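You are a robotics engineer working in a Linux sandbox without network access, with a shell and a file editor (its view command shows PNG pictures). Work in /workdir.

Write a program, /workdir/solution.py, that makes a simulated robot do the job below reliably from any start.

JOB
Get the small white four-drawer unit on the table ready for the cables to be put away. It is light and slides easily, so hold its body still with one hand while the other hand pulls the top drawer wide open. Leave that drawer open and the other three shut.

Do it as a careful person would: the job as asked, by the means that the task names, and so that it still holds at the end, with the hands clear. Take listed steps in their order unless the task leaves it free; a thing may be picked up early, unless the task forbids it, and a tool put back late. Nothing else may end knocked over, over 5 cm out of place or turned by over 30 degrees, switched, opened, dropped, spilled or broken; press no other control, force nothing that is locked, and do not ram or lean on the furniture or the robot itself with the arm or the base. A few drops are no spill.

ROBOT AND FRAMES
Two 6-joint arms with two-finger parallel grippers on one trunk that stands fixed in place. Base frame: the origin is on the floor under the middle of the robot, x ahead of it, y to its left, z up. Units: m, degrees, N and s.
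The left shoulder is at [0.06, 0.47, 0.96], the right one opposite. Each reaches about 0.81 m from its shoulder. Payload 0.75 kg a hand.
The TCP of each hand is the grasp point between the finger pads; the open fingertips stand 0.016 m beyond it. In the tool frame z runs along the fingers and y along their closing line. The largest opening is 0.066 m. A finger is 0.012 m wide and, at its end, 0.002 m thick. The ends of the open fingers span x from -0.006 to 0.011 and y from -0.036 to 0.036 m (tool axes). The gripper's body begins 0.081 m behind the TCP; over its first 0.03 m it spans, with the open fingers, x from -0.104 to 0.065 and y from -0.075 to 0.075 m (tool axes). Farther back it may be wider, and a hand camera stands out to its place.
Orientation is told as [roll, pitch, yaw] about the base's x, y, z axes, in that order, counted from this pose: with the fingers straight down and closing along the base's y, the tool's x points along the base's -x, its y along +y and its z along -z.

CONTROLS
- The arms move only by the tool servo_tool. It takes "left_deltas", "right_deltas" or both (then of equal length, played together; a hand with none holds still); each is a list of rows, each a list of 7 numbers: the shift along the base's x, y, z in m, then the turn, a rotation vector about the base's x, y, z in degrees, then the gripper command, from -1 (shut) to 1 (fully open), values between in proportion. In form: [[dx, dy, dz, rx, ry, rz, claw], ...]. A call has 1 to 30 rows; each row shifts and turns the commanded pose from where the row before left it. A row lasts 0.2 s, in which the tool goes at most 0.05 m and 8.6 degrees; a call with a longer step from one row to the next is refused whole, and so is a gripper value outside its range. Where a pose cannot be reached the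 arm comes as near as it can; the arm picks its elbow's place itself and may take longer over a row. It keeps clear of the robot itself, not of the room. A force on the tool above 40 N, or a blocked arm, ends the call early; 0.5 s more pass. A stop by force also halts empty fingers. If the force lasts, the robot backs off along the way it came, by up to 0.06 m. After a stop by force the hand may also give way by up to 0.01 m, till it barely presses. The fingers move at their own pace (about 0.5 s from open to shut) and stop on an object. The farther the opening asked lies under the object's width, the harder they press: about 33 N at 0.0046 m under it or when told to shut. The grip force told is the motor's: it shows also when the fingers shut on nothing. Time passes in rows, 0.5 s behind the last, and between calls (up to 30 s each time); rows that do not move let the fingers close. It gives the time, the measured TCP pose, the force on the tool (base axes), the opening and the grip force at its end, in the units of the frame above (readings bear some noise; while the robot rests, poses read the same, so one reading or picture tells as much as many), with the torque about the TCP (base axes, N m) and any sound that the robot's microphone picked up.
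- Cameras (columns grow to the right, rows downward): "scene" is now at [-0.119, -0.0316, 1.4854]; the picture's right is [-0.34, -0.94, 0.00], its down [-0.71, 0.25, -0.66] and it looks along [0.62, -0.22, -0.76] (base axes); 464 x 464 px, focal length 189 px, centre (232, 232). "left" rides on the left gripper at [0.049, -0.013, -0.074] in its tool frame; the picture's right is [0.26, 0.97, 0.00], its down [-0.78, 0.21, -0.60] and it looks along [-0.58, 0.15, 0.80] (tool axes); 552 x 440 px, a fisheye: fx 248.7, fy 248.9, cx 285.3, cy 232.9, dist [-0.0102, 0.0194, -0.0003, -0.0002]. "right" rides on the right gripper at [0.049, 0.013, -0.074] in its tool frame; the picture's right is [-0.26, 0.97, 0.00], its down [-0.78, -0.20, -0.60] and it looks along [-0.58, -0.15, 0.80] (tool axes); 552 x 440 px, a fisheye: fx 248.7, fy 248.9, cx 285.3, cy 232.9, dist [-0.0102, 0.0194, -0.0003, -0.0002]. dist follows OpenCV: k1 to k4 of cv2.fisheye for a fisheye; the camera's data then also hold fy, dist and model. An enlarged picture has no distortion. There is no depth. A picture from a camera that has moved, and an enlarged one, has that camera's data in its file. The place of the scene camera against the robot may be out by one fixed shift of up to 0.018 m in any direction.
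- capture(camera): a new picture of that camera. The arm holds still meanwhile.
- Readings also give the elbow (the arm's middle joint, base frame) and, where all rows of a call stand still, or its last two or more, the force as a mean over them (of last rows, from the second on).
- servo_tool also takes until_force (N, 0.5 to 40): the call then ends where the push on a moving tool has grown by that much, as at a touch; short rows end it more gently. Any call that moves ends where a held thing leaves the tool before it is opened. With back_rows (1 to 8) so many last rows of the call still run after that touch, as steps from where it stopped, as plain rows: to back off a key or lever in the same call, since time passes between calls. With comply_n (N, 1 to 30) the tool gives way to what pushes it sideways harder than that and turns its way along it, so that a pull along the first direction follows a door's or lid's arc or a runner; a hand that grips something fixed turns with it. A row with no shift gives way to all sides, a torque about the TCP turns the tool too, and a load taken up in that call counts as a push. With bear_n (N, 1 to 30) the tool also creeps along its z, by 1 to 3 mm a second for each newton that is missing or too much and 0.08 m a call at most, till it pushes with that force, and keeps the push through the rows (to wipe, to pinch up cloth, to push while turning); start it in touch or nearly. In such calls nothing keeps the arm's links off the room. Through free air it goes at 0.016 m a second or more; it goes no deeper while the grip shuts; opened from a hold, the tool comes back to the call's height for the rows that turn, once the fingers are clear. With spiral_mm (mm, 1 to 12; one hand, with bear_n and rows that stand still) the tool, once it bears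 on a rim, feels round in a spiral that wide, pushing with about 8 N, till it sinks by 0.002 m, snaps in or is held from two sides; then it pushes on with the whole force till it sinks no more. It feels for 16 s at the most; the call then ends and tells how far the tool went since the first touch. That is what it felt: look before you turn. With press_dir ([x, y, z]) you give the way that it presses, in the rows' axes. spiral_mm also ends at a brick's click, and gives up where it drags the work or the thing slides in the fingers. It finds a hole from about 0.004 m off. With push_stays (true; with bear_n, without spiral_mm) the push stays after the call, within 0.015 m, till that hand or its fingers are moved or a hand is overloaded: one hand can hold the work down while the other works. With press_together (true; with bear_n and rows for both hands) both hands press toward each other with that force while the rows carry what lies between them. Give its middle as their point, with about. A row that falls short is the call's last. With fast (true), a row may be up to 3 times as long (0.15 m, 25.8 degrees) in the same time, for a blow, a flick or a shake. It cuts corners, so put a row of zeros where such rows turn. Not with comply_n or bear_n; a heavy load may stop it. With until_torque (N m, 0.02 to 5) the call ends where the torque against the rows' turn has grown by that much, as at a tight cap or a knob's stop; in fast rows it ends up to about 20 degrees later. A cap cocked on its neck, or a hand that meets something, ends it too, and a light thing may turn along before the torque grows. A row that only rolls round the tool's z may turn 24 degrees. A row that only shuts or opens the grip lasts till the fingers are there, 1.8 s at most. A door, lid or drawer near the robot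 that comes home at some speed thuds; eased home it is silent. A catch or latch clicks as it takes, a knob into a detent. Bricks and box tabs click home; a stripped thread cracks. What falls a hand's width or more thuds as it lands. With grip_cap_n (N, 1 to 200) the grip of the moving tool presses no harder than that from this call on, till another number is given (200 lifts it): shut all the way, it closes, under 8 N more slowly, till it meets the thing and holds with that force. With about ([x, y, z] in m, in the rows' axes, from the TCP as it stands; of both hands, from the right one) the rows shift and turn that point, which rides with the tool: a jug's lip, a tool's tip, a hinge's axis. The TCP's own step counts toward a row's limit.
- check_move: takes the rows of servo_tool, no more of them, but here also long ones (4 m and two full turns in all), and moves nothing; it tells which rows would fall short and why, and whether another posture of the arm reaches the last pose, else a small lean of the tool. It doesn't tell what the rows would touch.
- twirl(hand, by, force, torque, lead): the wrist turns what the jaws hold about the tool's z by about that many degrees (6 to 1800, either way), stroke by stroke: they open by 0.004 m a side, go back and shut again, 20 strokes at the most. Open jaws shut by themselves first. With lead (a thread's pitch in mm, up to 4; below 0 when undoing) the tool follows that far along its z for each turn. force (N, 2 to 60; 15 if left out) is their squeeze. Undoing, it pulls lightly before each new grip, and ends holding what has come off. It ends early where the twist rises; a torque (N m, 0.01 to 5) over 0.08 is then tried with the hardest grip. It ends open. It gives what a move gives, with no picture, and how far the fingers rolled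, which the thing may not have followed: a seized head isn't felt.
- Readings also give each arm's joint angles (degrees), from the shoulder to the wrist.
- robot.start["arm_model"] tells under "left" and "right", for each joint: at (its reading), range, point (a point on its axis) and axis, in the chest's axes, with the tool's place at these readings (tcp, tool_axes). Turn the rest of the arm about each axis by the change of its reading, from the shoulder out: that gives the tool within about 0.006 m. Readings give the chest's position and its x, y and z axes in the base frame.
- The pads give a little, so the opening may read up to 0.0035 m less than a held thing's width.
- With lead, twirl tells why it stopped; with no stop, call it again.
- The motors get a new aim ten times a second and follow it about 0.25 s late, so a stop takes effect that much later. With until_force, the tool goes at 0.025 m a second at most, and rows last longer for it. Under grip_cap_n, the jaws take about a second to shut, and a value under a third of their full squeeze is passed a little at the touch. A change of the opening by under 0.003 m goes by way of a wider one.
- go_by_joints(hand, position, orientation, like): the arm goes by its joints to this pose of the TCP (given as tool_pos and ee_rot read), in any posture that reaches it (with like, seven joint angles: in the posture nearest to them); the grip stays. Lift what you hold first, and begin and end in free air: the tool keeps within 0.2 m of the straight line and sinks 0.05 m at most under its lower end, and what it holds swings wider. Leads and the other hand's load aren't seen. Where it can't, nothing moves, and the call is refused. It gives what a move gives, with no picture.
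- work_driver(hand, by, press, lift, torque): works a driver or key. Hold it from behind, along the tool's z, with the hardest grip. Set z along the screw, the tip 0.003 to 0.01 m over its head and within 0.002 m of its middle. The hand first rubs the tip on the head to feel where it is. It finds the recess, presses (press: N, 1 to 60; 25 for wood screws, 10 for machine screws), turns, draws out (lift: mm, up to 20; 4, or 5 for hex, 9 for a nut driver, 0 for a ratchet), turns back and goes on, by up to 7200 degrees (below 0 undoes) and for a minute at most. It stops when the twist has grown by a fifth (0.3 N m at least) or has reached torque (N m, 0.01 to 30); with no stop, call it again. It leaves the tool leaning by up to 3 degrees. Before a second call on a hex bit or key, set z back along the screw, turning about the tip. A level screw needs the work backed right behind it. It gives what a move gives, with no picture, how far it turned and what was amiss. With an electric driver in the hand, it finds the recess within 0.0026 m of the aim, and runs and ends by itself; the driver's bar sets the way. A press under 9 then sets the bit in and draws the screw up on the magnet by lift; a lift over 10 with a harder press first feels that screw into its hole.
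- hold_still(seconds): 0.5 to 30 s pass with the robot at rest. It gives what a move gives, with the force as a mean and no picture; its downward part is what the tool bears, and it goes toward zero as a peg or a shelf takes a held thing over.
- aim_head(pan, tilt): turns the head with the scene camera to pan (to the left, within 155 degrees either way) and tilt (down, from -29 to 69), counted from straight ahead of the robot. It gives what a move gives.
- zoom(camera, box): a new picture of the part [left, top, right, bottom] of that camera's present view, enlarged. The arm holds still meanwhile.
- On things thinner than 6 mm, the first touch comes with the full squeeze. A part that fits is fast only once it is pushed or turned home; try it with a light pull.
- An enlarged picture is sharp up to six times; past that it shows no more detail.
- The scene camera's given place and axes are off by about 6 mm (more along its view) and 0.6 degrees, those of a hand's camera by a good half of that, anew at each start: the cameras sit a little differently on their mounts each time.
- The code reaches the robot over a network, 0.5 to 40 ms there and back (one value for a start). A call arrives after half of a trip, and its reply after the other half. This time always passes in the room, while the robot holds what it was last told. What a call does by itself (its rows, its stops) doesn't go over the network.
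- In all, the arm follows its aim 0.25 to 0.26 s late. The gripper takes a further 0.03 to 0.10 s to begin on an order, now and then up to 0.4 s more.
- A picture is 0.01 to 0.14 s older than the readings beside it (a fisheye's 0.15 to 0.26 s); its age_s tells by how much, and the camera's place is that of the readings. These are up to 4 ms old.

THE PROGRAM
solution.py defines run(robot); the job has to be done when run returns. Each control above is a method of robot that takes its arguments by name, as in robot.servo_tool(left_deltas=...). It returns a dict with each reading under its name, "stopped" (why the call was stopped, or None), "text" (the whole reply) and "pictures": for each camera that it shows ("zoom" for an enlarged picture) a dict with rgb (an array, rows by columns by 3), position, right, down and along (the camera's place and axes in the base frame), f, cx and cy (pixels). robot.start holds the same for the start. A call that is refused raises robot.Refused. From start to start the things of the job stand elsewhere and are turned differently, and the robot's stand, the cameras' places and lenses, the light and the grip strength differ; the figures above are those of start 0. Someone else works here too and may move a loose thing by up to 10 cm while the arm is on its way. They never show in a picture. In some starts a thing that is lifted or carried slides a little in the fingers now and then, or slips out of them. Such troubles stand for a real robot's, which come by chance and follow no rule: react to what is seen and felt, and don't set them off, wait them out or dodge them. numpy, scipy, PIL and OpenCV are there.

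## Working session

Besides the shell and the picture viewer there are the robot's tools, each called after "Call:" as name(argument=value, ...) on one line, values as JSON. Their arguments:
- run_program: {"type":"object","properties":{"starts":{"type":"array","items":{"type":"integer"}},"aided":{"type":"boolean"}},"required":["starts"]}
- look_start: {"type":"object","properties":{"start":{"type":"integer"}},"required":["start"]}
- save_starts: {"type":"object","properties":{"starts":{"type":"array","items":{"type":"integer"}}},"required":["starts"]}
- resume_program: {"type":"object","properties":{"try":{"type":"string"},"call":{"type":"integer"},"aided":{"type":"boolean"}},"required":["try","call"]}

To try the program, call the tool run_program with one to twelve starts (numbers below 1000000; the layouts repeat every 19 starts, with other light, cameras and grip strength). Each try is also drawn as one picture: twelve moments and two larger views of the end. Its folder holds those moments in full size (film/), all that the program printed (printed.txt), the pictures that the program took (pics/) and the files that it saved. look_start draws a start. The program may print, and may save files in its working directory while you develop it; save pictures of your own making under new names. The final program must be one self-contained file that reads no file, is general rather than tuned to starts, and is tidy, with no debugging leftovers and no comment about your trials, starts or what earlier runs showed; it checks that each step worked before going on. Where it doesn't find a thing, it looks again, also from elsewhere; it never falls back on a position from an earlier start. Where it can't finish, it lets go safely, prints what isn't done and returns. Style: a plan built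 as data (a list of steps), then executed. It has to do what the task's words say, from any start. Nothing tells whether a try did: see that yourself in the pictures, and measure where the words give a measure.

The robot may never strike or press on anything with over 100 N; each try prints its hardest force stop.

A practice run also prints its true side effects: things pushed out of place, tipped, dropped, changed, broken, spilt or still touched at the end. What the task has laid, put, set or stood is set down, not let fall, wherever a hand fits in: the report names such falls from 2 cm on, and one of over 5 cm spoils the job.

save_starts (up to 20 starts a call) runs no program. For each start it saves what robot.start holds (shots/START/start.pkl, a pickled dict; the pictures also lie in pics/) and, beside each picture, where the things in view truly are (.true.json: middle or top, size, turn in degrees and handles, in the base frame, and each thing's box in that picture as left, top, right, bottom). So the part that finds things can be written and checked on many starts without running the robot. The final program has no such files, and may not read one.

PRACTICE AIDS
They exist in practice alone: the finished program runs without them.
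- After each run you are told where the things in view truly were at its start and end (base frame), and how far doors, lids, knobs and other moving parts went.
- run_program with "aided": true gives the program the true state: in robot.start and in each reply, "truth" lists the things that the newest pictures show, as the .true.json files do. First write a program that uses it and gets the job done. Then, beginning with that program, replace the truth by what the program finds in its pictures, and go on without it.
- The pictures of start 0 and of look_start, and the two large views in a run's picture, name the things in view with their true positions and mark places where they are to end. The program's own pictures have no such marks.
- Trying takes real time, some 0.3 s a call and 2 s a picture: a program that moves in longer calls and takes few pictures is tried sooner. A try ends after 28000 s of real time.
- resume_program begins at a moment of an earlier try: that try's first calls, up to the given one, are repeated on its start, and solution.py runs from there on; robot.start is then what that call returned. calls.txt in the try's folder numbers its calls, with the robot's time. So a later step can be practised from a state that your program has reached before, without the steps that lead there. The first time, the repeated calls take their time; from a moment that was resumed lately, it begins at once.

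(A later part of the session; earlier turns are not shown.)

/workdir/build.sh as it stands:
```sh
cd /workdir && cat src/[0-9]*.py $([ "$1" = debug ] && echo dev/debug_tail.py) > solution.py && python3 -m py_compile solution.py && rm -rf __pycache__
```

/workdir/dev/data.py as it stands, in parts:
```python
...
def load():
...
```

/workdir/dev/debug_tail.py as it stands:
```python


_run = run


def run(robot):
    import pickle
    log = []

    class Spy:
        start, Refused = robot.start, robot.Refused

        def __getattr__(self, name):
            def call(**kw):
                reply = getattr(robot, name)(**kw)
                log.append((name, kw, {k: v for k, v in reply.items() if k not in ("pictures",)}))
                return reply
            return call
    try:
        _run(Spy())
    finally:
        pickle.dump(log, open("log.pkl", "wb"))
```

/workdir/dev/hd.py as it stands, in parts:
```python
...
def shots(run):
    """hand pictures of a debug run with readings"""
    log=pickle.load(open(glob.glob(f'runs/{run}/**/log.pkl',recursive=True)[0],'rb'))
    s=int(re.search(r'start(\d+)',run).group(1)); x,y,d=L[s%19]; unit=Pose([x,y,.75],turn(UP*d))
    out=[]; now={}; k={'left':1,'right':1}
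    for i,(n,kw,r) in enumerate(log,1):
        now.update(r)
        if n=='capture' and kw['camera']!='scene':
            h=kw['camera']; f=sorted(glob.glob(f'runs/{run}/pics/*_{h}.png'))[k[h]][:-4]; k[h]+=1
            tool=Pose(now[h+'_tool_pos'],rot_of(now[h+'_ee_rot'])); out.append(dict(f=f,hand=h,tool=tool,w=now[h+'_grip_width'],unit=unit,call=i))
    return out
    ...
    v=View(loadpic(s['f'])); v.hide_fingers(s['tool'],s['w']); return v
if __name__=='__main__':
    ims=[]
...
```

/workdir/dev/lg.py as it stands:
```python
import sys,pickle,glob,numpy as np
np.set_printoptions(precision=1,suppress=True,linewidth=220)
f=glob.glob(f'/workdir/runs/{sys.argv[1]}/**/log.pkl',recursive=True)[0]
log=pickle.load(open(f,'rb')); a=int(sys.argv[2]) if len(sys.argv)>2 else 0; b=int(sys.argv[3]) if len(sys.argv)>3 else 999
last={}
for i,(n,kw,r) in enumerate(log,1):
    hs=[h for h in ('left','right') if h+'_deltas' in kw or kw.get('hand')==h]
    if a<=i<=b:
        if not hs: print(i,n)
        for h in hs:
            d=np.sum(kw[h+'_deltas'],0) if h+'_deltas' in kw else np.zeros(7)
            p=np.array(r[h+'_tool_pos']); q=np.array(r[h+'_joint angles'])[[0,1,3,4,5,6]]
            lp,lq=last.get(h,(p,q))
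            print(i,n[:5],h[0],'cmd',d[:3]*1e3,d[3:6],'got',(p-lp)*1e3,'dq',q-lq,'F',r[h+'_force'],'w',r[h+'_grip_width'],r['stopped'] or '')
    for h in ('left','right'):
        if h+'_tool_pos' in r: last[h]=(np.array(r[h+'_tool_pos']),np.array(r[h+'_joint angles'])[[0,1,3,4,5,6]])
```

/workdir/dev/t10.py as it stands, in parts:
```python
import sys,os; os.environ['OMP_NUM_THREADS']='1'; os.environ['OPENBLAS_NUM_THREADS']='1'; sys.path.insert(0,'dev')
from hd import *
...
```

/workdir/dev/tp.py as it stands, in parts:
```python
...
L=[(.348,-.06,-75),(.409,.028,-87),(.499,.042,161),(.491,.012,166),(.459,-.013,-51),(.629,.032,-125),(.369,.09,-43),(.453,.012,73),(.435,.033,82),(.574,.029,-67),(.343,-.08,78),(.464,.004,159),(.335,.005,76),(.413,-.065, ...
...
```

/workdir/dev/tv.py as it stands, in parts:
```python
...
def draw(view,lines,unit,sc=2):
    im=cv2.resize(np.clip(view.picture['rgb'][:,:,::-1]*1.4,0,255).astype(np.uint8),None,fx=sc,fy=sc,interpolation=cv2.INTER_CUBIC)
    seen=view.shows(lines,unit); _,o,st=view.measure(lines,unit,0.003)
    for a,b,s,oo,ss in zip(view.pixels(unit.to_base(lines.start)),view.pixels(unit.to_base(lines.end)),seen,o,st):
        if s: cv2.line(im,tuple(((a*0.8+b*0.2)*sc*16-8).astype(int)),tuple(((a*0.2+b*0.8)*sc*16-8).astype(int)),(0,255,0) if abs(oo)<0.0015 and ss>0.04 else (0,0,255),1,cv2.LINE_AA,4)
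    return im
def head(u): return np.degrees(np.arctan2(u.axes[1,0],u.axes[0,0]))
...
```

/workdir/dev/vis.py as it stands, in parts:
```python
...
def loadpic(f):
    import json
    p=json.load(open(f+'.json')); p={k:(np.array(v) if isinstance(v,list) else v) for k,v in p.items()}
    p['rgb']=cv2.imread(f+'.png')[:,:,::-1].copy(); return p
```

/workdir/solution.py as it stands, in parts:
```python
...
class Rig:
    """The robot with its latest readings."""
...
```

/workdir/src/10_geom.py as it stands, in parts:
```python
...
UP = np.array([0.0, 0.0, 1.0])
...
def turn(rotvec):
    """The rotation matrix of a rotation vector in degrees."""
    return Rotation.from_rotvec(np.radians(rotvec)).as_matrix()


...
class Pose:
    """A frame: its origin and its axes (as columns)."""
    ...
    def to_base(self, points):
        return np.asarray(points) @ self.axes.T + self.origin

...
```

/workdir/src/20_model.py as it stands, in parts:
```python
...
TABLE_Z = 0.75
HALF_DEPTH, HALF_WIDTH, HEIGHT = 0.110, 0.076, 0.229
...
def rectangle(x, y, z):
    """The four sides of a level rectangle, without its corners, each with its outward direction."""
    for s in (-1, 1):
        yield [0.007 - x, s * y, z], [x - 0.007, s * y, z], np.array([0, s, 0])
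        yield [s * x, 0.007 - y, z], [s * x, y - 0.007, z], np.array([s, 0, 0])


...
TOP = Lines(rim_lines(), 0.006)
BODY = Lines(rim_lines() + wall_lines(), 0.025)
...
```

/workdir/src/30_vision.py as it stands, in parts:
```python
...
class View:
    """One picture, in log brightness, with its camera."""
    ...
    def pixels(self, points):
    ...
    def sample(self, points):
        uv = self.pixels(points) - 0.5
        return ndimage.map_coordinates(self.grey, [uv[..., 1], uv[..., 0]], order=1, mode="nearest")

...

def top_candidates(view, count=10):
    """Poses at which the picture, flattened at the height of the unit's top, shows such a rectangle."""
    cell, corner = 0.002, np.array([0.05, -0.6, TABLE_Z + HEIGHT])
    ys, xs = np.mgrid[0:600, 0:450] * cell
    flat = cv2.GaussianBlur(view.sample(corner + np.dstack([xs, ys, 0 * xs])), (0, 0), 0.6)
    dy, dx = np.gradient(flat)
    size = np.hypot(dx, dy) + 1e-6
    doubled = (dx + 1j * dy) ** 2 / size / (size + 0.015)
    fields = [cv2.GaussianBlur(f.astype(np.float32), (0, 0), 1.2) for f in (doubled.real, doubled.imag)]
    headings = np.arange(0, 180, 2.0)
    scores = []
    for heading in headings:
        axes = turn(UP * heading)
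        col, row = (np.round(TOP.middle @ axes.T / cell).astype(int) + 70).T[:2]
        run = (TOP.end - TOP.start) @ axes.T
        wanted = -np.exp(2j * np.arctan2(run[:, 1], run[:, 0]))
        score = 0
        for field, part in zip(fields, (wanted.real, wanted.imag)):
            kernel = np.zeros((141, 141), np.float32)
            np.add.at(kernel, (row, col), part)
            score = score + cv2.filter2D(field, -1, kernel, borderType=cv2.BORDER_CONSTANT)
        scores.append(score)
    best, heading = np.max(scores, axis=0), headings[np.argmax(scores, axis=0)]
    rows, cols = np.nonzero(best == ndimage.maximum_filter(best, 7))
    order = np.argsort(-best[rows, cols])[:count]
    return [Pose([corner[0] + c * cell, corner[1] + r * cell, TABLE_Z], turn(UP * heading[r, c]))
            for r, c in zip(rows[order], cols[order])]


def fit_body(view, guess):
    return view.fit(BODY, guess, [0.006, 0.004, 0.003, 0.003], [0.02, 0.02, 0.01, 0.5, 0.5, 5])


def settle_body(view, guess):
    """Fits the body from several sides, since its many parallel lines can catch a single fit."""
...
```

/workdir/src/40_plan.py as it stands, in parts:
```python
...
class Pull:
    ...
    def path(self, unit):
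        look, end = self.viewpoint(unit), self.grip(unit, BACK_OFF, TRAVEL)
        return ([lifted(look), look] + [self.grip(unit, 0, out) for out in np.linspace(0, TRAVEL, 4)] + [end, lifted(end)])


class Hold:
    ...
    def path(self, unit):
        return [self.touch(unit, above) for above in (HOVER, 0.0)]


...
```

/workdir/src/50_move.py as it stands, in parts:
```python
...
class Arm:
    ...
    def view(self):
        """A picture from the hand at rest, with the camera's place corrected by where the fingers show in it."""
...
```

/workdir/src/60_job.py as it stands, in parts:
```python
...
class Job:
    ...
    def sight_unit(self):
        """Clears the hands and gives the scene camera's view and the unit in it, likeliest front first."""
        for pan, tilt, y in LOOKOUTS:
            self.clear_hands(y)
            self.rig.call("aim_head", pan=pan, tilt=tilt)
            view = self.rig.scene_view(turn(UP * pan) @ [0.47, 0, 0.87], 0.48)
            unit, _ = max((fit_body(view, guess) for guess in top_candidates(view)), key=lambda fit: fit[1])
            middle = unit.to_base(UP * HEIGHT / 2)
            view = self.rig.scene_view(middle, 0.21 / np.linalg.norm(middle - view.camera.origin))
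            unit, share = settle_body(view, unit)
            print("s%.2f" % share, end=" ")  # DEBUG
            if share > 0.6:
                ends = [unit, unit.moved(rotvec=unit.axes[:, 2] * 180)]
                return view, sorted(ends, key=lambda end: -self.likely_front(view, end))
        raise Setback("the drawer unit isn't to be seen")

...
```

Call:
run_program(starts=[20,21,23,26,32,35])

```text
start 20: the program ran to its end; ended at 158 s after 96 calls; force stops 0; side effects: none; picture: runs/017_start20/film.png
truly, at the start (base frame, m): mini drawer unit middle [0.409, 0.028, 0.864], turned 3.0 degrees; top mini drawer middle [0.41, 0.009, 0.927], slid to 0.0 (shut 0.0, open 0.15); second mini drawer middle [0.41, 0.009, 0.874], slid to 0.0 (shut 0.0, open 0.15); third mini drawer middle [0.41, 0.009, 0.822], slid to 0.0 (shut 0.0, open 0.15); bottom mini drawer middle [0.41, 0.009, 0.769], slid to 0.0 (shut 0.0, open 0.15)
truly, at the end (base frame, m): mini drawer unit middle [0.407, 0.027, 0.864], turned 3.0 degrees; top mini drawer middle [0.417, -0.141, 0.927], slid to 0.15 (shut 0.0, open 0.15)
truly, parts that move: top mini drawer slides from 0 (shut) to 150 (open) mm: 0 at the start, 0 to 150 on the way, 150 at the end; second mini drawer slides from 0 (shut) to 150 (open) mm: 0 at the start, 0 to 0.2 on the way, 0.2 at the end; third mini drawer slides from 0 (shut) to 150 (open) mm: 0 at the start, 0 to 0.3 on the way, 0 at the end; bottom mini drawer slides from 0 (shut) to 150 (open) mm: 0 at the start, 0 to 0.6 on the way, 0 at the end
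s0.53 s0.83 unit [0.404 0.018] -87.3 right 0 (-0.02, 0) 30
0.92 0.92 0.95 0.87 0.84 w91 HOOK short 0.07
w91 w91 Couldn't pull the top drawer wide open: injected.
s0.88 unit [0.405 0.016] -86.5 right 0 (-0.02, 0) 30
w77 w77 w77 out 149 s0.85 lip 0.15100000000000008 [-2. -1.  0.] Done: the top drawer stands about 0.15 m open.

start 21: the program ran to its end; ended at 194 s after 112 calls; force stops 0; side effects: none; picture: runs/017_start21/film.png
truly, at the start (base frame, m): mini drawer unit middle [0.499, 0.042, 0.864], turned -109.0 degrees; top mini drawer middle [0.481, 0.048, 0.927], slid to 0.0 (shut 0.0, open 0.15); second mini drawer middle [0.481, 0.048, 0.874], slid to 0.0 (shut 0.0, open 0.15); third mini drawer middle [0.481, 0.048, 0.822], slid to 0.0 (shut 0.0, open 0.15); bottom mini drawer middle [0.481, 0.048, 0.769], slid to 0.0 (shut 0.0, open 0.15); beige cable usb-a plug middle [0.504, 0.388, 0.754], turned 132.0 degrees
truly, at the end (base frame, m): mini drawer unit middle [0.499, 0.042, 0.864], turned -109.0 degrees; top mini drawer middle [0.342, 0.097, 0.927], slid to 0.1472 (shut 0.0, open 0.15); grey cable middle [0.489, 0.529, 0.753]; beige cable usb-a plug middle [0.504, 0.388, 0.754], turned 132.0 degrees
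truly, parts that move: top mini drawer slides from 0 (shut) to 150 (open) mm: 0 at the start, 0 to 147.2 on the way, 147.2 at the end; second mini drawer slides from 0 (shut) to 150 (open) mm: 0 at the start, 0 to 0.1 on the way, 0.1 at the end; third mini drawer slides from 0 (shut) to 150 (open) mm: 0 at the start, 0 to 0.8 on the way, 0.8 at the end; bottom mini drawer slides from 0 (shut) to 150 (open) mm: 0 at the start, 0 to 3.1 on the way, 3.1 at the end
s0.73 unit [0.495 0.02 ] 159.0 left -5 (0.03, 0.03) 40
0.94 0.94 0.95 0.92 0.91 0.94 w88 HOOK short 0.099
w88 w88 Couldn't pull the top drawer wide open: injected.
s0.73 unit [0.503 0.025] 160.5 left -5 (0, 0.03) 48
Couldn't hold its body still: the unit no longer stands where it stood.
s0.70 unit [0.491 0.022] 160.5 left -5 (0.03, 0.03) 40
w71 w70 out 148 s0.68 lip 0.14700000000000008 [ 3. -2.  0.] Done: the top drawer stands about 0.15 m open.

start 23: the program ran to its end; ended at 154 s after 95 calls; force stops 0; side effects: none; picture: runs/017_start23/film.png
truly, at the start (base frame, m): mini drawer unit middle [0.459, -0.013, 0.864], turned 39.0 degrees; top mini drawer middle [0.471, -0.027, 0.927], slid to 0.0 (shut 0.0, open 0.15); second mini drawer middle [0.471, -0.027, 0.874], slid to 0.0 (shut 0.0, open 0.15); third mini drawer middle [0.471, -0.027, 0.822], slid to 0.0 (shut 0.0, open 0.15); bottom mini drawer middle [0.471, -0.027, 0.769], slid to 0.0 (shut 0.0, open 0.15); black phone middle [0.644, -0.23, 0.754], turned 82.0 degrees; blue phone middle [0.653, -0.32, 0.754], turned 94.0 degrees; power bank middle [0.637, -0.427, 0.757], turned 88.0 degrees
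truly, at the end (base frame, m): mini drawer unit middle [0.457, -0.013, 0.864], turned 39.0 degrees; top mini drawer middle [0.564, -0.144, 0.927], slid to 0.15 (shut 0.0, open 0.15); grey cable middle [0.489, 0.429, 0.753]
truly, parts that move: top mini drawer slides from 0 (shut) to 150 (open) mm: 0 at the start, 0 to 150 on the way, 150 at the end; second mini drawer slides from 0 (shut) to 150 (open) mm: 0 at the start, 0 to 0 on the way, 0 at the end; third mini drawer slides from 0 (shut) to 150 (open) mm: 0 at the start, 0 to 0.2 on the way, 0 at the end; bottom mini drawer slides from 0 (shut) to 150 (open) mm: 0 at the start, 0 to 0.3 on the way, 0 at the end; station power switch turns from -12 (shut) to 12 (open) degrees: -12 at the start, -12 to -12 on the way, -12 at the end
s0.87 unit [ 0.455 -0.006] -50.9 right -45 (-0.06, 0) 30
0.97 0.94 0.87 0.99 0.86 0.88 w90 HOOK short 0.04
w90 Couldn't pull the top drawer wide open: injected.
s0.89 unit [ 0.454 -0.006] -51.0 right -45 (-0.06, 0) 30
w100 w100 w100 w99 out 152 s0.88 lip 0.14600000000000007 [-1. -0.  0.] Done: the top drawer stands about 0.15 m open.

start 26: the program ran to its end; ended at 153 s after 95 calls; force stops 0; side effects: none; picture: runs/017_start26/film.png
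truly, at the start (base frame, m): mini drawer unit middle [0.453, 0.012, 0.864], turned 163.0 degrees; top mini drawer middle [0.458, 0.03, 0.927], slid to 0.0 (shut 0.0, open 0.15); second mini drawer middle [0.458, 0.03, 0.874], slid to 0.0 (shut 0.0, open 0.15); third mini drawer middle [0.458, 0.03, 0.822], slid to 0.0 (shut 0.0, open 0.15); beige cable usb-a plug middle [0.504, 0.338, 0.754], turned 132.0 degrees; bottom mini drawer middle [0.458, 0.03, 0.769], slid to 0.0 (shut 0.0, open 0.15); beige cable middle [0.594, 0.266, 0.753]; beige cable usb-c plug middle [0.577, 0.353, 0.753], turned -104.0 degrees; thick white cable usb-a plug middle [0.619, 0.269, 0.754], turned -88.0 degrees; thick white cable usb-c plug middle [0.597, 0.38, 0.753], turned -42.0 degrees; grey cable middle [0.489, 0.479, 0.753]; ivory cable middle [0.552, 0.447, 0.752]; thick white cable middle [0.654, 0.284, 0.754]; ivory cable usb-a plug middle [0.639, 0.348, 0.754], turned -106.0 degrees
truly, at the end (base frame, m): mini drawer unit middle [0.452, 0.012, 0.864], turned 162.0 degrees; top mini drawer middle [0.505, 0.172, 0.927], slid to 0.1498 (shut 0.0, open 0.15); grey cable middle [0.489, 0.479, 0.753]
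truly, parts that move: top mini drawer slides from 0 (shut) to 150 (open) mm: 0 at the start, 0 to 149.8 on the way, 149.8 at the end; second mini drawer slides from 0 (shut) to 150 (open) mm: 0 at the start, 0 to 0.2 on the way, 0.2 at the end; third mini drawer slides from 0 (shut) to 150 (open) mm: 0 at the start, 0 to 0.4 on the way, 0.4 at the end; bottom mini drawer slides from 0 (shut) to 150 (open) mm: 0 at the start, 0 to 0.5 on the way, 0.4 at the end
s0.74 unit [0.455 0.012] 72.9 left 25 (-0.06, 0) 30
0.89 0.86 0.86 0.89 0.92 w91 HOOK short 0.017
w90 Couldn't pull the top drawer wide open: injected.
s0.76 unit [0.455 0.012] 72.5 left 25 (-0.06, 0) 30
w87 w87 w87 w87 out 147 s0.76 lip 0.14400000000000007 [-0.  0.  0.] Done: the top drawer stands about 0.14 m open.

start 32: the program ran to its end; ended at 146 s after 89 calls; force stops 0; side effects: none; picture: runs/017_start32/film.png
truly, at the start (base frame, m): mini drawer unit middle [0.414, -0.065, 0.864], turned -31.0 degrees; top mini drawer middle [0.404, -0.081, 0.927], slid to 0.0 (shut 0.0, open 0.15); second mini drawer middle [0.404, -0.081, 0.874], slid to 0.0 (shut 0.0, open 0.15); third mini drawer middle [0.404, -0.081, 0.822], slid to 0.0 (shut 0.0, open 0.15); bottom mini drawer middle [0.404, -0.081, 0.769], slid to 0.0 (shut 0.0, open 0.15)
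truly, at the end (base frame, m): mini drawer unit middle [0.415, -0.066, 0.864], turned -30.0 degrees; top mini drawer middle [0.332, -0.213, 0.927], slid to 0.1497 (shut 0.0, open 0.15)
truly, parts that move: top mini drawer slides from 0 (shut) to 150 (open) mm: 0 at the start, 0 to 149.7 on the way, 149.7 at the end; second mini drawer slides from 0 (shut) to 150 (open) mm: 0 at the start, 0 to 0 on the way, 0 at the end; third mini drawer slides from 0 (shut) to 150 (open) mm: 0 at the start, 0 to 0.1 on the way, 0.1 at the end; bottom mini drawer slides from 0 (shut) to 150 (open) mm: 0 at the start, 0 to 0.1 on the way, 0 at the end
s0.82 unit [ 0.424 -0.067] -121.2 right 20 (-0.04, -0.03) 40
0.87 0.89 0.88 0.91 0.93 w90 HOOK short 0.046
w90 Couldn't pull the top drawer wide open: injected.
s0.81 unit [ 0.425 -0.068] -120.6 right 20 (-0.04, -0.03) 40
w92 w91 w91 w91 out 154 s0.78 lip 0.14600000000000007 [ 0. -1.  0.] Done: the top drawer stands about 0.15 m open.

start 35: the program ran to its end; ended at 158 s after 95 calls; force stops 0; side effects: none; picture: runs/017_start35/film.png
truly, at the start (base frame, m): mini drawer unit middle [0.404, 0.057, 0.864], turned -91.0 degrees; top mini drawer middle [0.385, 0.057, 0.927], slid to 0.0 (shut 0.0, open 0.15); second mini drawer middle [0.385, 0.057, 0.874], slid to 0.0 (shut 0.0, open 0.15); third mini drawer middle [0.385, 0.057, 0.822], slid to 0.0 (shut 0.0, open 0.15); bottom mini drawer middle [0.385, 0.057, 0.769], slid to 0.0 (shut 0.0, open 0.15)
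truly, at the end (base frame, m): mini drawer unit middle [0.404, 0.06, 0.864], turned -91.0 degrees; top mini drawer middle [0.235, 0.062, 0.927], slid to 0.15 (shut 0.0, open 0.15); grey cable middle [0.489, 0.479, 0.753]
truly, parts that move: top mini drawer slides from 0 (shut) to 150 (open) mm: 0 at the start, 0 to 150 on the way, 150 at the end; second mini drawer slides from 0 (shut) to 150 (open) mm: 0 at the start, 0 to 0.2 on the way, 0.2 at the end; third mini drawer slides from 0 (shut) to 150 (open) mm: 0 at the start, 0 to 0.3 on the way, 0.3 at the end; bottom mini drawer slides from 0 (shut) to 150 (open) mm: 0 at the start, 0 to 1.1 on the way, 1.1 at the end
s0.95 unit [0.388 0.052] 179.8 left -40 (0, 0) 40
0.82 0.85 0.81 0.87 0.94 0.94 w99 HOOK short 0.099
w95 w95 Couldn't pull the top drawer wide open: injected.
s0.80 unit [0.389 0.054] 179.8 left -40 (0, 0) 40
w92 w91 w91 out 150 s0.78 lip 0.15200000000000008 [-0.  1.  0.] Done: the top drawer stands about 0.15 m open.
```

```bash
cd /workdir && python3 dev/lg.py 017_start21 | grep -E " r cmd" | cut -c1-190; grep -h "bottom mini drawer slides" -r runs/*/printed.txt | head -3; ls runs/017_start21 runs/017_start20/pics | head -50
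```

```text
2 servo r cmd [  19.5 -376.5   89.7] [ 0.6 -0.3 -0.1] got [  23.4 -377.9   91.8] dq [-57.4 -38.5  28.6   0.9  10.5 -57. ] F [3.3, -0.1, -6.9] w 0.066 
13 servo r cmd [145.5 452.6 -76.3] [ 17.  -38.5  48.2] got [141.8 451.6 -81.5] dq [ 47.6  43.7 -29.5  -1.1 -54.6  -3.5] F [-12.8, -15.3, -6.1] w 0.0002 
16 servo r cmd [  2.6   0.8 -46.4] [-0.1  0.1 -0.3] got [  3.4   2.7 -40.1] dq [-0.1  0.9  6.4  0.  -7.9 -0.2] F [0.0, 1.1, 5.2] w 0.0002 
17 servo r cmd [0. 0. 0.] [0. 0. 0.] got [  3.    2.3 -33.4] dq [-0.1  0.8  6.2  0.1 -9.2 -0.1] F [5.3, 6.9, 17.1] w 0.0002 
41 servo r cmd [ 0.1 -0.  71.5] [-0. -0. -0.] got [-3.  -3.  31.2] dq [ 0.   0.3 -8.4 -0.1 12.6  0.2] F [-9.0, -9.4, -6.1] w 0.0002 
42 servo r cmd [ 2.4  2.2 40.5] [ 3.4 -2.8  0.1] got [ 4.   5.3 22.1] dq [ 0.  -0.2 -2.9  0.1  0.6  0. ] F [2.9, 1.8, -7.6] w 0.0002 
43 servo r cmd [-1.2 -2.6 18.2] [ 1.5 -1.3  0.1] got [ 0.2 -2.  18.6] dq [-0.1 -1.5 -0.2  0.1 -0.2 -0.2] F [2.0, 4.1, -5.9] w 0.0002 
44 servo r cmd [-155.5 -454.2   69.7] [-19.3  41.  -48.1] got [-155.6 -454.5   99.7] dq [-45.2 -45.5  25.7  -0.4  61.3   5.5] F [1.8, 0.6, -6.7] w 0.0002 
55 servo r cmd [ 209.8  438.  -100.7] [ 18.1 -43.1  43.1] got [ 208.3  433.  -109.5] dq [ 40.8  47.3 -24.8  -0.1 -68.   -4.3] F [-13.3, -13.7, -4.3] w 0.0002 
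61 servo r cmd [-203.7 -435.9   83.5] [-19.3  45.5 -42.4] got [-201.2 -433.    85.9] dq [-40.5 -45.6  28.1   0.1  66.4   4. ] F [3.3, 0.8, -6.8] w 0.0002 
72 servo r cmd [154.6 449.8 -78.1] [ 17.8 -37.6  47.1] got [151.7 446.2 -82.2] dq [ 45.   44.7 -30.9  -0.1 -54.1  -3.8] F [-11.9, -14.9, -5.9] w 0.0002 
75 servo r cmd [ -0.1   5.3 -46.3] [-0.2 -0.1  0.5] got [ -0.2   5.3 -38.4] dq [ 0.3  0.6  6.8  0.1 -8.2 -0.3] F [1.6, 1.1, 5.4] w 0.0002 
76 servo r cmd [0. 0. 0.] [0. 0. 0.] got [  2.7   2.5 -35. ] dq [ 0.   0.8  6.4 -0.1 -9.5  0. ] F [6.3, 7.4, 16.9] w 0.0002 
100 servo r cmd [ 0.3  0.4 71.7] [0. 0. 0.] got [-3.  -3.2 33.6] dq [ 0.1  0.2 -8.6  0.  12.7  0.1] F [-8.3, -9.7, -5.4] w 0.0002 
101 servo r cmd [ 2.4  2.5 38.3] [ 3.3 -2.9  0.1] got [ 4.   5.  18.9] dq [ 0.  -0.1 -2.4  0.   0.1 -0.4] F [2.9, 2.1, -7.3] w 0.0002 
102 servo r cmd [-1.3 -2.2 19.2] [ 1.6 -1.  -0.1] got [-0.4 -0.2 20.9] dq [ 0.  -1.3 -1.   0.   0.4  0.1] F [1.1, 2.3, -7.5] w 0.0002 
103 servo r cmd [-159.9 -455.    68.9] [-19.2  41.1 -47.4] got [-156.8 -455.    97.3] dq [-45.1 -45.6  26.9   0.2  60.7   5. ] F [3.4, 0.0, -7.2] w 0.0002 
105 servo r cmd [ -1.1  -0.8 -22.7] [-0.3  1.8 -0.1] got [ -2.1  -2.3 -16.8] dq [-0.2 -0.5  3.8 -0.4 -1.9 -0.3] F [11.2, 2.1, 9.1] w 0.0002 
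runs/017_start20/pics:
000_left.json
000_left.png
000_right.json
000_right.png
000_scene.json
000_scene.png
005_scene.json
005_scene.png
006_zoom.json
006_zoom.png
007_scene.json
007_scene.png
008_zoom.json
008_zoom.png
013_scene.json
013_scene.png
014_zoom.json
014_zoom.png
015_scene.json
015_scene.png
016_zoom.json
016_zoom.png
022_right.json
022_right.png
026_right.json
026_right.png
031_right.json
031_right.png
034_right.json
034_right.png
038_right.json
038_right.png
058_scene.json
058_scene.png
059_zoom.json
059_zoom.png
060_scene.json
060_scene.png
061_zoom.json
061_zoom.png
067_right.json
067_right.png
071_right.json
071_right.png
076_right.json
076_right.png
080_right.json
080_right.png
084_right.json
```

```bash
cd /workdir && cat > dev/t21.py <<'EOF'
import sys; sys.path.insert(0,'dev')
from hd import *
run=sys.argv[1]; Z=sorted(glob.glob(f'runs/{run}/pics/*zoom.png')); t=shots(run)[0]['unit']
v=View(loadpic(Z[0][:-4])); R=[fit_body(v,g) for g in top_candidates(v)]
for u,q in R: print('%.2f'%q,(u.origin-t.origin)*1e3,'%.1f'%((head(u)-head(t)+90)%180-90))
u,q=max(R,key=lambda f:f[1]); a=draw(v,BODY,u,2)
v=View(loadpic(Z[1][:-4])); u2,q2=settle_body(v,u); print(q2,(u2.origin-t.origin)*1e3,head(u2)); b=draw(v,BODY,u2,2)
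u3,q3=settle_body(v,t); print(q3,(u3.origin-t.origin)*1e3,head(u3)); c=draw(v,BODY,u3,2)
h=min(i.shape[0] for i in (a,b,c))
cv2.imwrite('dev/m.png',cv2.resize(np.hstack([i[:h] for i in (a,b,c)]),None,fx=.66,fy=.66,interpolation=cv2.INTER_AREA))
EOF
python3 dev/t21.py 017_start20
```

```text
0.44 [-12. -23.   3.] -0.4
0.27 [ 277. -244.   -5.] -4.2
0.30 [ 272. -232.   -2.] -3.7
0.31 [ 280. -253.   -7.] -3.6
0.31 [ 186. -534.    1.] -4.9
0.39 [ 173. -534.   -1.] -6.7
0.43 [ 308. -531.    4.] -3.0
0.47 [ 304. -529.    7.] 0.4
0.46 [ 247. -533.   -2.] -6.2
0.32 [ 311. -555.    2.] -8.1
0.5337798413090474 [ 289. -525.   25.] 87.21244316119646
0.0 [0. 0. 0.] -87.0
```

View /workdir/dev/m.png

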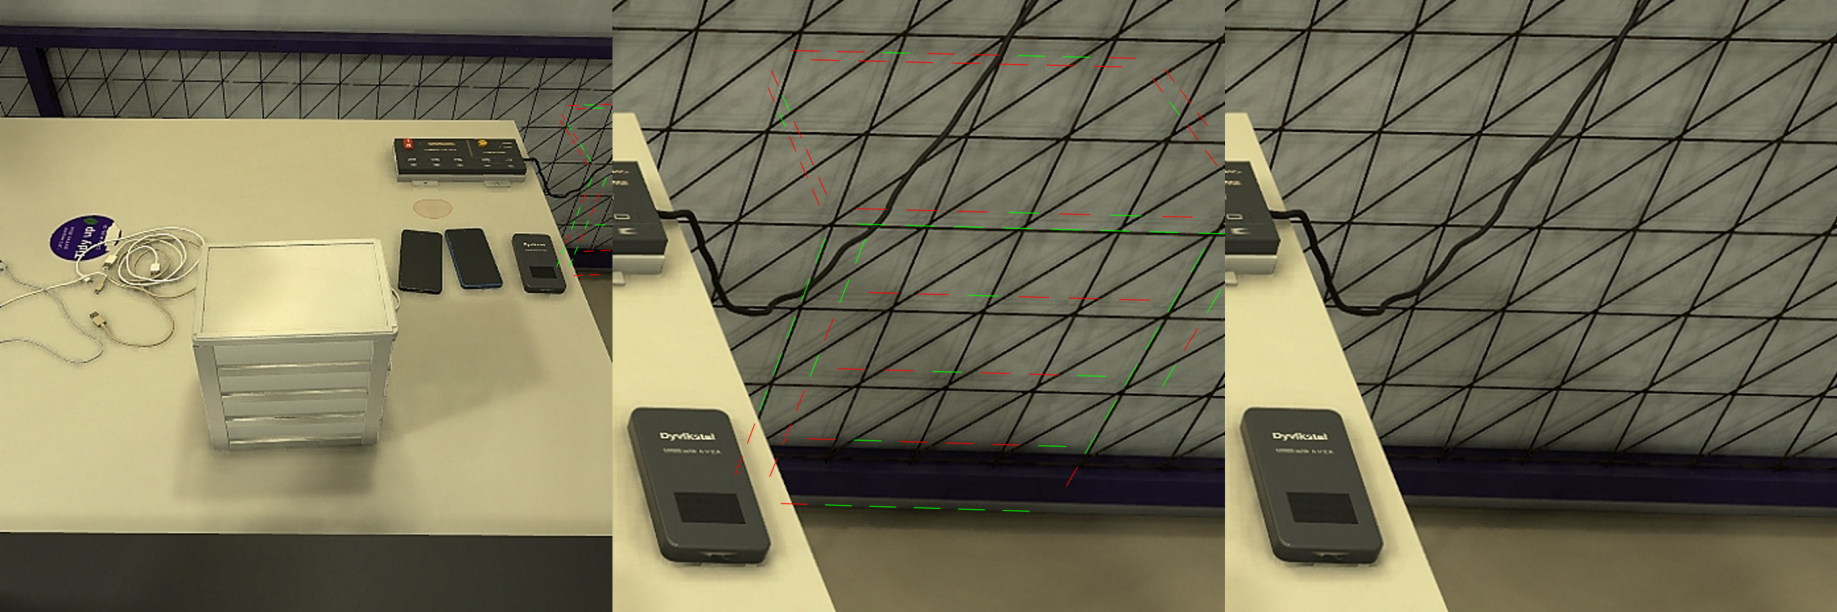

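```bash
cd /workdir && cat > dev/t22.py <<'EOF'
import sys,os; os.environ['OMP_NUM_THREADS']='1'; os.environ['OPENBLAS_NUM_THREADS']='1'; sys.path.insert(0,'dev')
from hd import *
from multiprocessing import Pool
cv2.setNumThreads(1)
np.set_printoptions(precision=0,suppress=True,linewidth=200)
def wides():
    items=[]; seen=set()
    for f in sorted(glob.glob('runs/0*/log.pkl')):
        run=f.split('/')[1]; s=int(re.search(r'start(\d+)',run).group(1)); x,y,d=L[s%19]; t=Pose([x,y,.75],turn(UP*d))
        if s in seen: continue
        seen.add(s); log=pickle.load(open(f,'rb')); Z=sorted(glob.glob(f'runs/{run}/pics/*zoom.png'))
        boxes=[kw['box'] for n,kw,r in log if n=='zoom']
        W=[z[:-4] for z,b in zip(Z,boxes) if b[2]-b[0]>160]
        items+=[(run,w,t) for w in (W[0],W[-1])]
    return items
def job(it):
    run,w,t=it; v=View(loadpic(w)); t0=time.time(); C=top_candidates(v); 
    top=lambda u:v.pixels(u.to_base(UP*HEIGHT)); 
    good=lambda u:np.linalg.norm((u.origin-t.origin)[:2])<.06 and abs((head(u)-head(t)+90)%180-90)<8
    R=[fit_body(v,g) for g in C]; g=[good(u) for u,q in R]
    rank=g.index(True) if any(g) else -1
    qt=max([q for (u,q),k in zip(R,g) if k]+[0]); qf=max([q for (u,q),k in zip(R,g) if not k]+[0])
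    return run,w[-8:-5],rank,qt,qf,time.time()-t0
if __name__=='__main__':
    with Pool() as p: R=p.map(job,wides())
    print(len(R),'ranks',np.bincount([r[2]+1 for r in R]),'time %.1f'%np.mean([r[5] for r in R]))
    for r in sorted(R,key=lambda r:r[3]-r[4])[:12]: print('%s %s rank %d true %.2f false %.2f'%r[:5])
EOF
nproc; time python3 dev/t22.py
```

```text
2Traceback (most recent call last):
  File "/workdir/dev/t22.py", line 25, in <module>
    with Pool() as p: R=p.map(job,wides())
                                  ~~~~~^^
  File "/workdir/dev/t22.py", line 12, in wides
    boxes=[kw['box'] for n,kw,r in log if n=='zoom']
                         ^^^^^^
ValueError: too many values to unpack (expected 3)

real	0m1.043s
user	0m0.938s
sys	0m0.097s
```

```bash
cd /workdir && sed -i "s#glob.glob('runs/0\*/log.pkl')#glob.glob('runs/0[1-9]*/log.pkl')#" dev/t22.py; time python3 dev/t22.py
```

```text
84 ranks [ 0 84] time 6.6
017_start20 006 rank 0 true 0.44 false 0.47
016_start14 076 rank 0 true 0.64 false 0.50
012_start53 062 rank 0 true 0.63 false 0.49
012_start53 006 rank 0 true 0.66 false 0.51
011_start35 006 rank 0 true 0.59 false 0.43
011_start35 006 rank 0 true 0.59 false 0.43
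011_start22 068 rank 0 true 0.42 false 0.23
012_start49 006 rank 0 true 0.58 false 0.38
016_start15 079 rank 0 true 0.59 false 0.39
012_start49 063 rank 0 true 0.53 false 0.32
011_start22 006 rank 0 true 0.59 false 0.38
015_start5 006 rank 0 true 0.60 false 0.38
real	4m49.773s
user	8m24.502s
sys	0m36.793s
```

```bash
cd /workdir && cat > dev/t23.py <<'EOF'
from t22 import *
def job(it):
    run,w,t=it; view=View(loadpic(w))
    cell, corner = 0.002, np.array([0.05, -0.6, TABLE_Z + HEIGHT])
    ys, xs = np.mgrid[0:600, 0:450] * cell
    flat = cv2.GaussianBlur(view.sample(corner + np.dstack([xs, ys, 0 * xs])), (0, 0), 0.6)
    dy, dx = np.gradient(flat)
    size = np.hypot(dx, dy) + 1e-6
    doubled = (dx + 1j * dy) ** 2 / size / (size + 0.015)
    fields = [cv2.GaussianBlur(f.astype(np.float32), (0, 0), 1.2) for f in (doubled.real, doubled.imag)]
    headings = np.arange(0, 180, 2.0)
    scores = []
    for heading in headings:
        axes = turn(UP * heading)
        col, row = (np.round(TOP.middle @ axes.T / cell).astype(int) + 70).T[:2]
        run_ = (TOP.end - TOP.start) @ axes.T
        wanted = -np.exp(2j * np.arctan2(run_[:, 1], run_[:, 0]))
        score = 0
        for field, part in zip(fields, (wanted.real, wanted.imag)):
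            kernel = np.zeros((141, 141), np.float32)
            np.add.at(kernel, (row, col), part)
            score = score + cv2.filter2D(field, -1, kernel, borderType=cv2.BORDER_CONSTANT)
        scores.append(score)
    best=np.max(scores,0)/len(TOP.middle)
    busy=ndimage.uniform_filter(np.abs(doubled),40)
    near=np.hypot(corner[0]+xs-t.origin[0],corner[1]+ys-t.origin[1])<.06
    i=np.unravel_index(np.argmax(best*near),best.shape)
    return [run,w[-8:-5],busy[i]]+[((best-k*busy)[near].max(),(best-k*busy)[~near].max()) for k in (0,.25,.5)]
with Pool() as p: R=p.map(job,wides())
np.set_printoptions(precision=2)
print('busy on top',np.percentile([r[2] for r in R],[0,50,90,100]))
for k in range(3):
    A=np.array([r[3+k] for r in R]); d=A[:,0]-A[:,1]; o=np.argsort(d)[:5]
    print(k,'true min %.2f false max %.2f'%(A[:,0].min(),A[:,1].max()),[(R[i][0],R[i][1],A[i].round(2).tolist()) for i in o])
EOF
cd dev && cd .. && time PYTHONPATH=dev python3 dev/t23.py
```

```text
Traceback (most recent call last):
  File "/workdir/dev/t23.py", line 1, in <module>
    from t22 import *
  File "/workdir/dev/t22.py", line 2, in <module>
    from hd import *
  File "/workdir/dev/hd.py", line 2, in <module>
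    from tv import *
  File "/workdir/dev/tv.py", line 2, in <module>
    for f in ['10_geom','20_model','30_vision']: exec(open(f'src/{f}.py').read())
                                                 ~~~~^^^^^^^^^^^^^^^^^^^^^^^^^^^^
  File "<string>", line 3, in <module>
ModuleNotFoundError: No module named 'cv2'

real	0m0.086s
user	0m0.077s
sys	0m0.008s
```

```bash
cd /workdir && time python3 dev/t23.py
```

```text
busy on top [0.1  0.13 0.19 0.22]
0 true min 0.52 false max 0.54 [('015_start9', '006', [0.5299999713897705, 0.5199999809265137]), ('012_start48', '006', [0.550000011920929, 0.5400000214576721]), ('012_start48', '058', [0.550000011920929, 0.5299999713897705]), ('011_start22', '068', [0.550000011920929, 0.5199999809265137]), ('010_start16', '006', [0.5299999713897705, 0.5])]
1 true min 0.48 false max 0.45 [('010_start16', '006', [0.47999998927116394, 0.44999998807907104]), ('010_start16', '006', [0.47999998927116394, 0.44999998807907104]), ('012_start56', '006', [0.5, 0.4399999976158142]), ('012_start56', '063', [0.5, 0.41999998688697815]), ('012_start39', '058', [0.5199999809265137, 0.41999998688697815])]
2 true min 0.43 false max 0.40 [('010_start16', '006', [0.4399999976158142, 0.4000000059604645]), ('010_start16', '006', [0.4399999976158142, 0.4000000059604645]), ('012_start56', '006', [0.4699999988079071, 0.3799999952316284]), ('010_start1', '049', [0.44999998807907104, 0.3499999940395355]), ('012_start56', '063', [0.46000000834465027, 0.36000001430511475])]
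real	3m30.700s
user	6m15.826s
sys	0m14.351s
```

```bash
cd /workdir && python3 - <<'EOF'
p='src/30_vision.py'; s=open(p).read()
s=s.replace('''def top_candidates(view, count=10):
    """Poses at which the picture, flattened at the height of the unit's top, shows such a rectangle."""''','''def top_candidates(view, count=6):
    """The poses at which the picture, flattened at the height of the unit's top, best shows such a blank rectangle."""''')
s=s.replace('''    best, heading = np.max(scores, axis=0), headings[np.argmax(scores, axis=0)]
    rows, cols = np.nonzero(best == ndimage.maximum_filter(best, 7))
''','''    clutter = ndimage.uniform_filter(np.abs(doubled), 40)
    best, heading = np.max(scores, axis=0) / len(TOP.middle) - 0.5 * clutter, headings[np.argmax(scores, axis=0)]
    rows, cols = np.nonzero((best == ndimage.maximum_filter(best, 7)) & (best > best.max() - 0.15))
''')
open(p,'w').write(s)
p='src/60_job.py'; s=open(p).read()
s=s.replace("max((fit_body(view, guess) for guess in top_candidates(view))","max((settle_body(view, guess) for guess in top_candidates(view))")
open(p,'w').write(s)
EOF
sed -i 's/R=\[fit_body(v,g) for g in C\]/R=[settle_body(v,g) for g in C]/' dev/t22.py; time python3 dev/t22.py
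```

```text
84 ranks [ 1 83] time 7.9
010_start13 049 rank -1 true 0.00 false 0.74
011_start26 006 rank 0 true 0.64 false 0.18
011_start26 006 rank 0 true 0.64 false 0.18
012_start56 063 rank 0 true 0.69 false 0.19
010_start16 006 rank 0 true 0.81 false 0.23
010_start16 006 rank 0 true 0.81 false 0.23
012_start56 006 rank 0 true 0.79 false 0.18
016_start11 063 rank 0 true 0.63 false 0.00
012_start39 058 rank 0 true 0.80 false 0.16
012_start39 006 rank 0 true 0.80 false 0.16
015_start2 063 rank 0 true 0.64 false 0.00
012_start49 063 rank 0 true 0.64 false 0.00
real	5m47.161s
user	9m55.613s
sys	0m46.262s
```

```bash
cd /workdir && cat > dev/t24.py <<'EOF'
from t22 import *
run,k=sys.argv[1:3]; t=shots(run)[0]['unit']; v=View(loadpic(f'runs/{run}/pics/{k}_zoom')); ims=[]
for g in top_candidates(v):
    u1,q1=fit_body(v,g); u,q=settle_body(v,g); print((g.origin-t.origin)*1e3,head(g),'| %.2f'%q1,(u1.origin-t.origin)*1e3,'| %.2f'%q,(u.origin-t.origin)*1e3,'%.1f'%head(u),head(t))
    ims.append(draw(v,BODY,u,2))
cv2.imwrite('dev/m.png',ims[0])
EOF
python3 dev/t24.py 010_start13 049
```

```text
[-25.  43.   0.] 66.0 | 0.73 [-13.  45. -10.] | 0.74 [  8.  46. -28.] 67.3 -121.0
```

```bash
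cd /workdir && sh build.sh debug && cat >> solution.py <<'EOF'


_call = Rig.call


def call(self, control, **kw):
    r = _call(self, control, **kw)
    self.n = getattr(self, "n", 0) + 1
    if control == "capture":
        for t in r.get("truth", []):
            if "bottom" in str(t.get("name", "")):
                print("[%d %s]" % (self.n, {k: v for k, v in t.items() if "slid" in k or "slide" in k} or t), end=" ")
    return r


Rig.call = call
EOF
cat shots/*/pics/000_scene.true.json | head -c 1500
```

```text
{"time_s": 0.0, "things": [{"name": "mini drawer unit", "centre": [0.348, -0.06, 0.864], "size": [0.156, 0.224, 0.229], "yaw": 15.0, "tilt": 0, "foot_top_z": [0.75, 0.979], "box": [160, 206, 234, 289]}, {"name": "top mini drawer", "centre": [0.352, -0.078, 0.927], "handles": [[0.379, -0.177, 0.944]], "moves": "slides", "axis": [0.26, -0.97, 0.0], "now": 0.0, "shut_open": [0.0, 0.15], "box": [184, 235, 228, 262]}, {"name": "second mini drawer", "centre": [0.352, -0.078, 0.874], "handles": [[0.379, -0.177, 0.892]], "moves": "slides", "axis": [0.26, -0.97, 0.0], "now": 0.0, "shut_open": [0.0, 0.15], "box": [186, 238, 228, 271]}, {"name": "third mini drawer", "centre": [0.352, -0.078, 0.822], "handles": [[0.379, -0.177, 0.839]], "moves": "slides", "axis": [0.26, -0.97, 0.0], "now": 0.0, "shut_open": [0.0, 0.15], "box": [186, 242, 228, 277]}, {"name": "bottom mini drawer", "centre": [0.352, -0.078, 0.769], "handles": [[0.379, -0.177, 0.787]], "moves": "slides", "axis": [0.26, -0.97, 0.0], "now": 0.0, "shut_open": [0.0, 0.15], "box": [188, 247, 228, 284]}]}{"time_s": 0.0, "things": [{"name": "mini drawer unit", "centre": [0.409, 0.028, 0.864], "size": [0.156, 0.224, 0.229], "yaw": 3.0, "tilt": 0, "foot_top_z": [0.75, 0.979], "box": [154, 232, 231, 320]}, {"name":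 "top mini drawer", "centre": [0.41, 0.009, 0.927], "handles": [[0.415, -0.093, 0.944]], "moves": "slides", "axis": [0.05, -1.0, 0.0], "now": 0.0, "shut_open": [0.0, 0.15], "box": [163, 249, 230, 289]}, {"name": "second min
```

```bash
cd /workdir && sh build.sh debug && cat >> solution.py <<'EOF'


_call = Rig.call


def call(self, control, **kw):
    r = _call(self, control, **kw)
    self.n = getattr(self, "n", 0) + 1
    if control == "capture":
        T = {t["name"].split()[0]: t for t in r.get("truth", []) if "mini" in t["name"]}
        print("[%d" % self.n, *["%s %.1f" % (k[0], T[k]["now"] * 1e3) for k in ("third", "bottom") if k in T], T.get("mini", {}).get("tilt"), end="] ")
    return r


Rig.call = call
EOF
```

```text
(no output)
```

Call:
run_program(starts=[21,11,20], aided=true)

```text
start 21: the program ran to its end; ended at 90 s after 53 calls; force stops 0; side effects: none; picture: runs/018_start21/film.png
truly, at the start (base frame, m): mini drawer unit middle [0.499, 0.042, 0.864], turned -109.0 degrees; top mini drawer middle [0.481, 0.048, 0.927], slid to 0.0 (shut 0.0, open 0.15); second mini drawer middle [0.481, 0.048, 0.874], slid to 0.0 (shut 0.0, open 0.15); third mini drawer middle [0.481, 0.048, 0.822], slid to 0.0 (shut 0.0, open 0.15); bottom mini drawer middle [0.481, 0.048, 0.769], slid to 0.0 (shut 0.0, open 0.15); beige cable usb-a plug middle [0.504, 0.388, 0.754], turned 132.0 degrees
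truly, at the end (base frame, m): mini drawer unit middle [0.5, 0.041, 0.864], turned -110.0 degrees; top mini drawer middle [0.345, 0.097, 0.927], slid to 0.1458 (shut 0.0, open 0.15); grey cable middle [0.489, 0.529, 0.753]; beige cable usb-a plug middle [0.504, 0.388, 0.754], turned 132.0 degrees
truly, parts that move: top mini drawer slides from 0 (shut) to 150 (open) mm: 0 at the start, 0 to 145.8 on the way, 145.8 at the end; second mini drawer slides from 0 (shut) to 150 (open) mm: 0 at the start, 0 to 0 on the way, 0 at the end; third mini drawer slides from 0 (shut) to 150 (open) mm: 0 at the start, 0 to 0.3 on the way, 0.3 at the end; bottom mini drawer slides from 0 (shut) to 150 (open) mm: 0 at the start, 0 to 1.5 on the way, 1.5 at the end
[4 0] [6 0] s0.78 unit [0.495 0.025] 160.2 left -5 (0.03, 0.03) 40
[12 t 0.0 b 0.0 0] 0.93 [15 t 0.0 b 0.0 0] 0.93 [19 t 0.2 b 0.8 0] 0.94 [23 t 0.2 b 0.8 0] 0.91 [26 t 0.2 b 0.8 0] 0.94 w88 w88 w88 w89 [37 t 0.3 b 0.8 0] out 141 [48 0] [50 0] s0.72 [52 0] lip 0.14400000000000007 [ 1. -0.  0.] Done: the top drawer stands about 0.14 m open.

start 11: the program ran to its end; ended at 92 s after 55 calls; force stops 0; side effects: none; picture: runs/018_start11/film.png
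truly, at the start (base frame, m): mini drawer unit middle [0.464, 0.004, 0.864], turned -111.0 degrees; top mini drawer middle [0.446, 0.01, 0.927], slid to 0.0 (shut 0.0, open 0.15); second mini drawer middle [0.446, 0.01, 0.874], slid to 0.0 (shut 0.0, open 0.15); third mini drawer middle [0.446, 0.01, 0.822], slid to 0.0 (shut 0.0, open 0.15); bottom mini drawer middle [0.446, 0.01, 0.769], slid to 0.0 (shut 0.0, open 0.15); beige cable usb-a plug middle [0.503, 0.338, 0.754], turned 132.0 degrees; beige cable middle [0.594, 0.266, 0.753]; beige cable usb-c plug middle [0.577, 0.353, 0.753], turned -104.0 degrees; thick white cable usb-a plug middle [0.619, 0.269, 0.754], turned -88.0 degrees; thick white cable middle [0.654, 0.284, 0.754]; grey cable middle [0.489, 0.479, 0.753]; ivory cable middle [0.552, 0.448, 0.752]; ivory cable usb-a plug middle [0.639, 0.348, 0.754], turned -106.0 degrees; black phone middle [0.644, -0.18, 0.754], turned 82.0 degrees
truly, at the end (base frame, m): mini drawer unit middle [0.465, 0.004, 0.864], turned -112.0 degrees; top mini drawer middle [0.311, 0.067, 0.927], slid to 0.1474 (shut 0.0, open 0.15); grey cable middle [0.489, 0.479, 0.753]
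truly, parts that move: top mini drawer slides from 0 (shut) to 150 (open) mm: 0 at the start, 0 to 147.4 on the way, 147.4 at the end; second mini drawer slides from 0 (shut) to 150 (open) mm: 0 at the start, 0 to 0 on the way, 0 at the end; third mini drawer slides from 0 (shut) to 150 (open) mm: 0 at the start, 0 to 0.1 on the way, 0.1 at the end; bottom mini drawer slides from 0 (shut) to 150 (open) mm: 0 at the start, 0 to 1.3 on the way, 1.3 at the end
[4 0] [6 0] s0.77 unit [0.466 0.002] 159.1 left -10 (-0.02, 0.03) 40
[12 t 0.0 b 0.0 0] 0.91 [15 t 0.0 b 0.0 0] 0.93 [19 t 0.0 b 0.0 0] 0.93 [22 t 0.0 b 0.0 0] 0.89 [25 t 0.0 b 0.0 0] 0.90 [28 t 0.0 b 0.0 0] 0.94 w90 w91 w90 w90 [39 t 0.1 b 0.0 0] out 141 [50 0] [52 0] s0.71 [54 0] lip 0.15800000000000008 [8. 0. 0.] Done: the top drawer stands about 0.15 m open.

start 20: the program ran to its end; ended at 87 s after 56 calls; force stops 0; side effects: none; picture: runs/018_start20/film.png
truly, at the start (base frame, m): mini drawer unit middle [0.409, 0.028, 0.864], turned 3.0 degrees; top mini drawer middle [0.41, 0.009, 0.927], slid to 0.0 (shut 0.0, open 0.15); second mini drawer middle [0.41, 0.009, 0.874], slid to 0.0 (shut 0.0, open 0.15); third mini drawer middle [0.41, 0.009, 0.822], slid to 0.0 (shut 0.0, open 0.15); bottom mini drawer middle [0.41, 0.009, 0.769], slid to 0.0 (shut 0.0, open 0.15)
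truly, at the end (base frame, m): mini drawer unit middle [0.409, 0.028, 0.864], turned 3.0 degrees; top mini drawer middle [0.418, -0.138, 0.927], slid to 0.1468 (shut 0.0, open 0.15)
truly, parts that move: top mini drawer slides from 0 (shut) to 150 (open) mm: 0 at the start, 0 to 146.8 on the way, 146.8 at the end; second mini drawer slides from 0 (shut) to 150 (open) mm: 0 at the start, 0 to 0 on the way, 0 at the end; third mini drawer slides from 0 (shut) to 150 (open) mm: 0 at the start, 0 to 0.1 on the way, 0.1 at the end; bottom mini drawer slides from 0 (shut) to 150 (open) mm: 0 at the start, 0 to 0.3 on the way, 0.2 at the end
[4 0] [6 0] s0.89 unit [0.405 0.016] -87.2 right 0 (-0.02, 0) 30
[12 t 0.0 b 0.0 0] 0.94 [15 t 0.0 b 0.0 0] 0.95 [19 t 0.1 b 0.3 0] 0.94 [23 t 0.1 b 0.3 0] 0.88 [26 t 0.1 b 0.3 0] 0.91 [29 t 0.1 b 0.3 0] 0.90 w92 w92 w92 w92 [40 t 0.1 b 0.3 0] out 154 [51 0] [53 0] s0.87 [55 0] lip 0.14800000000000008 [-0. -0.  0.] Done: the top drawer stands about 0.15 m open.
```

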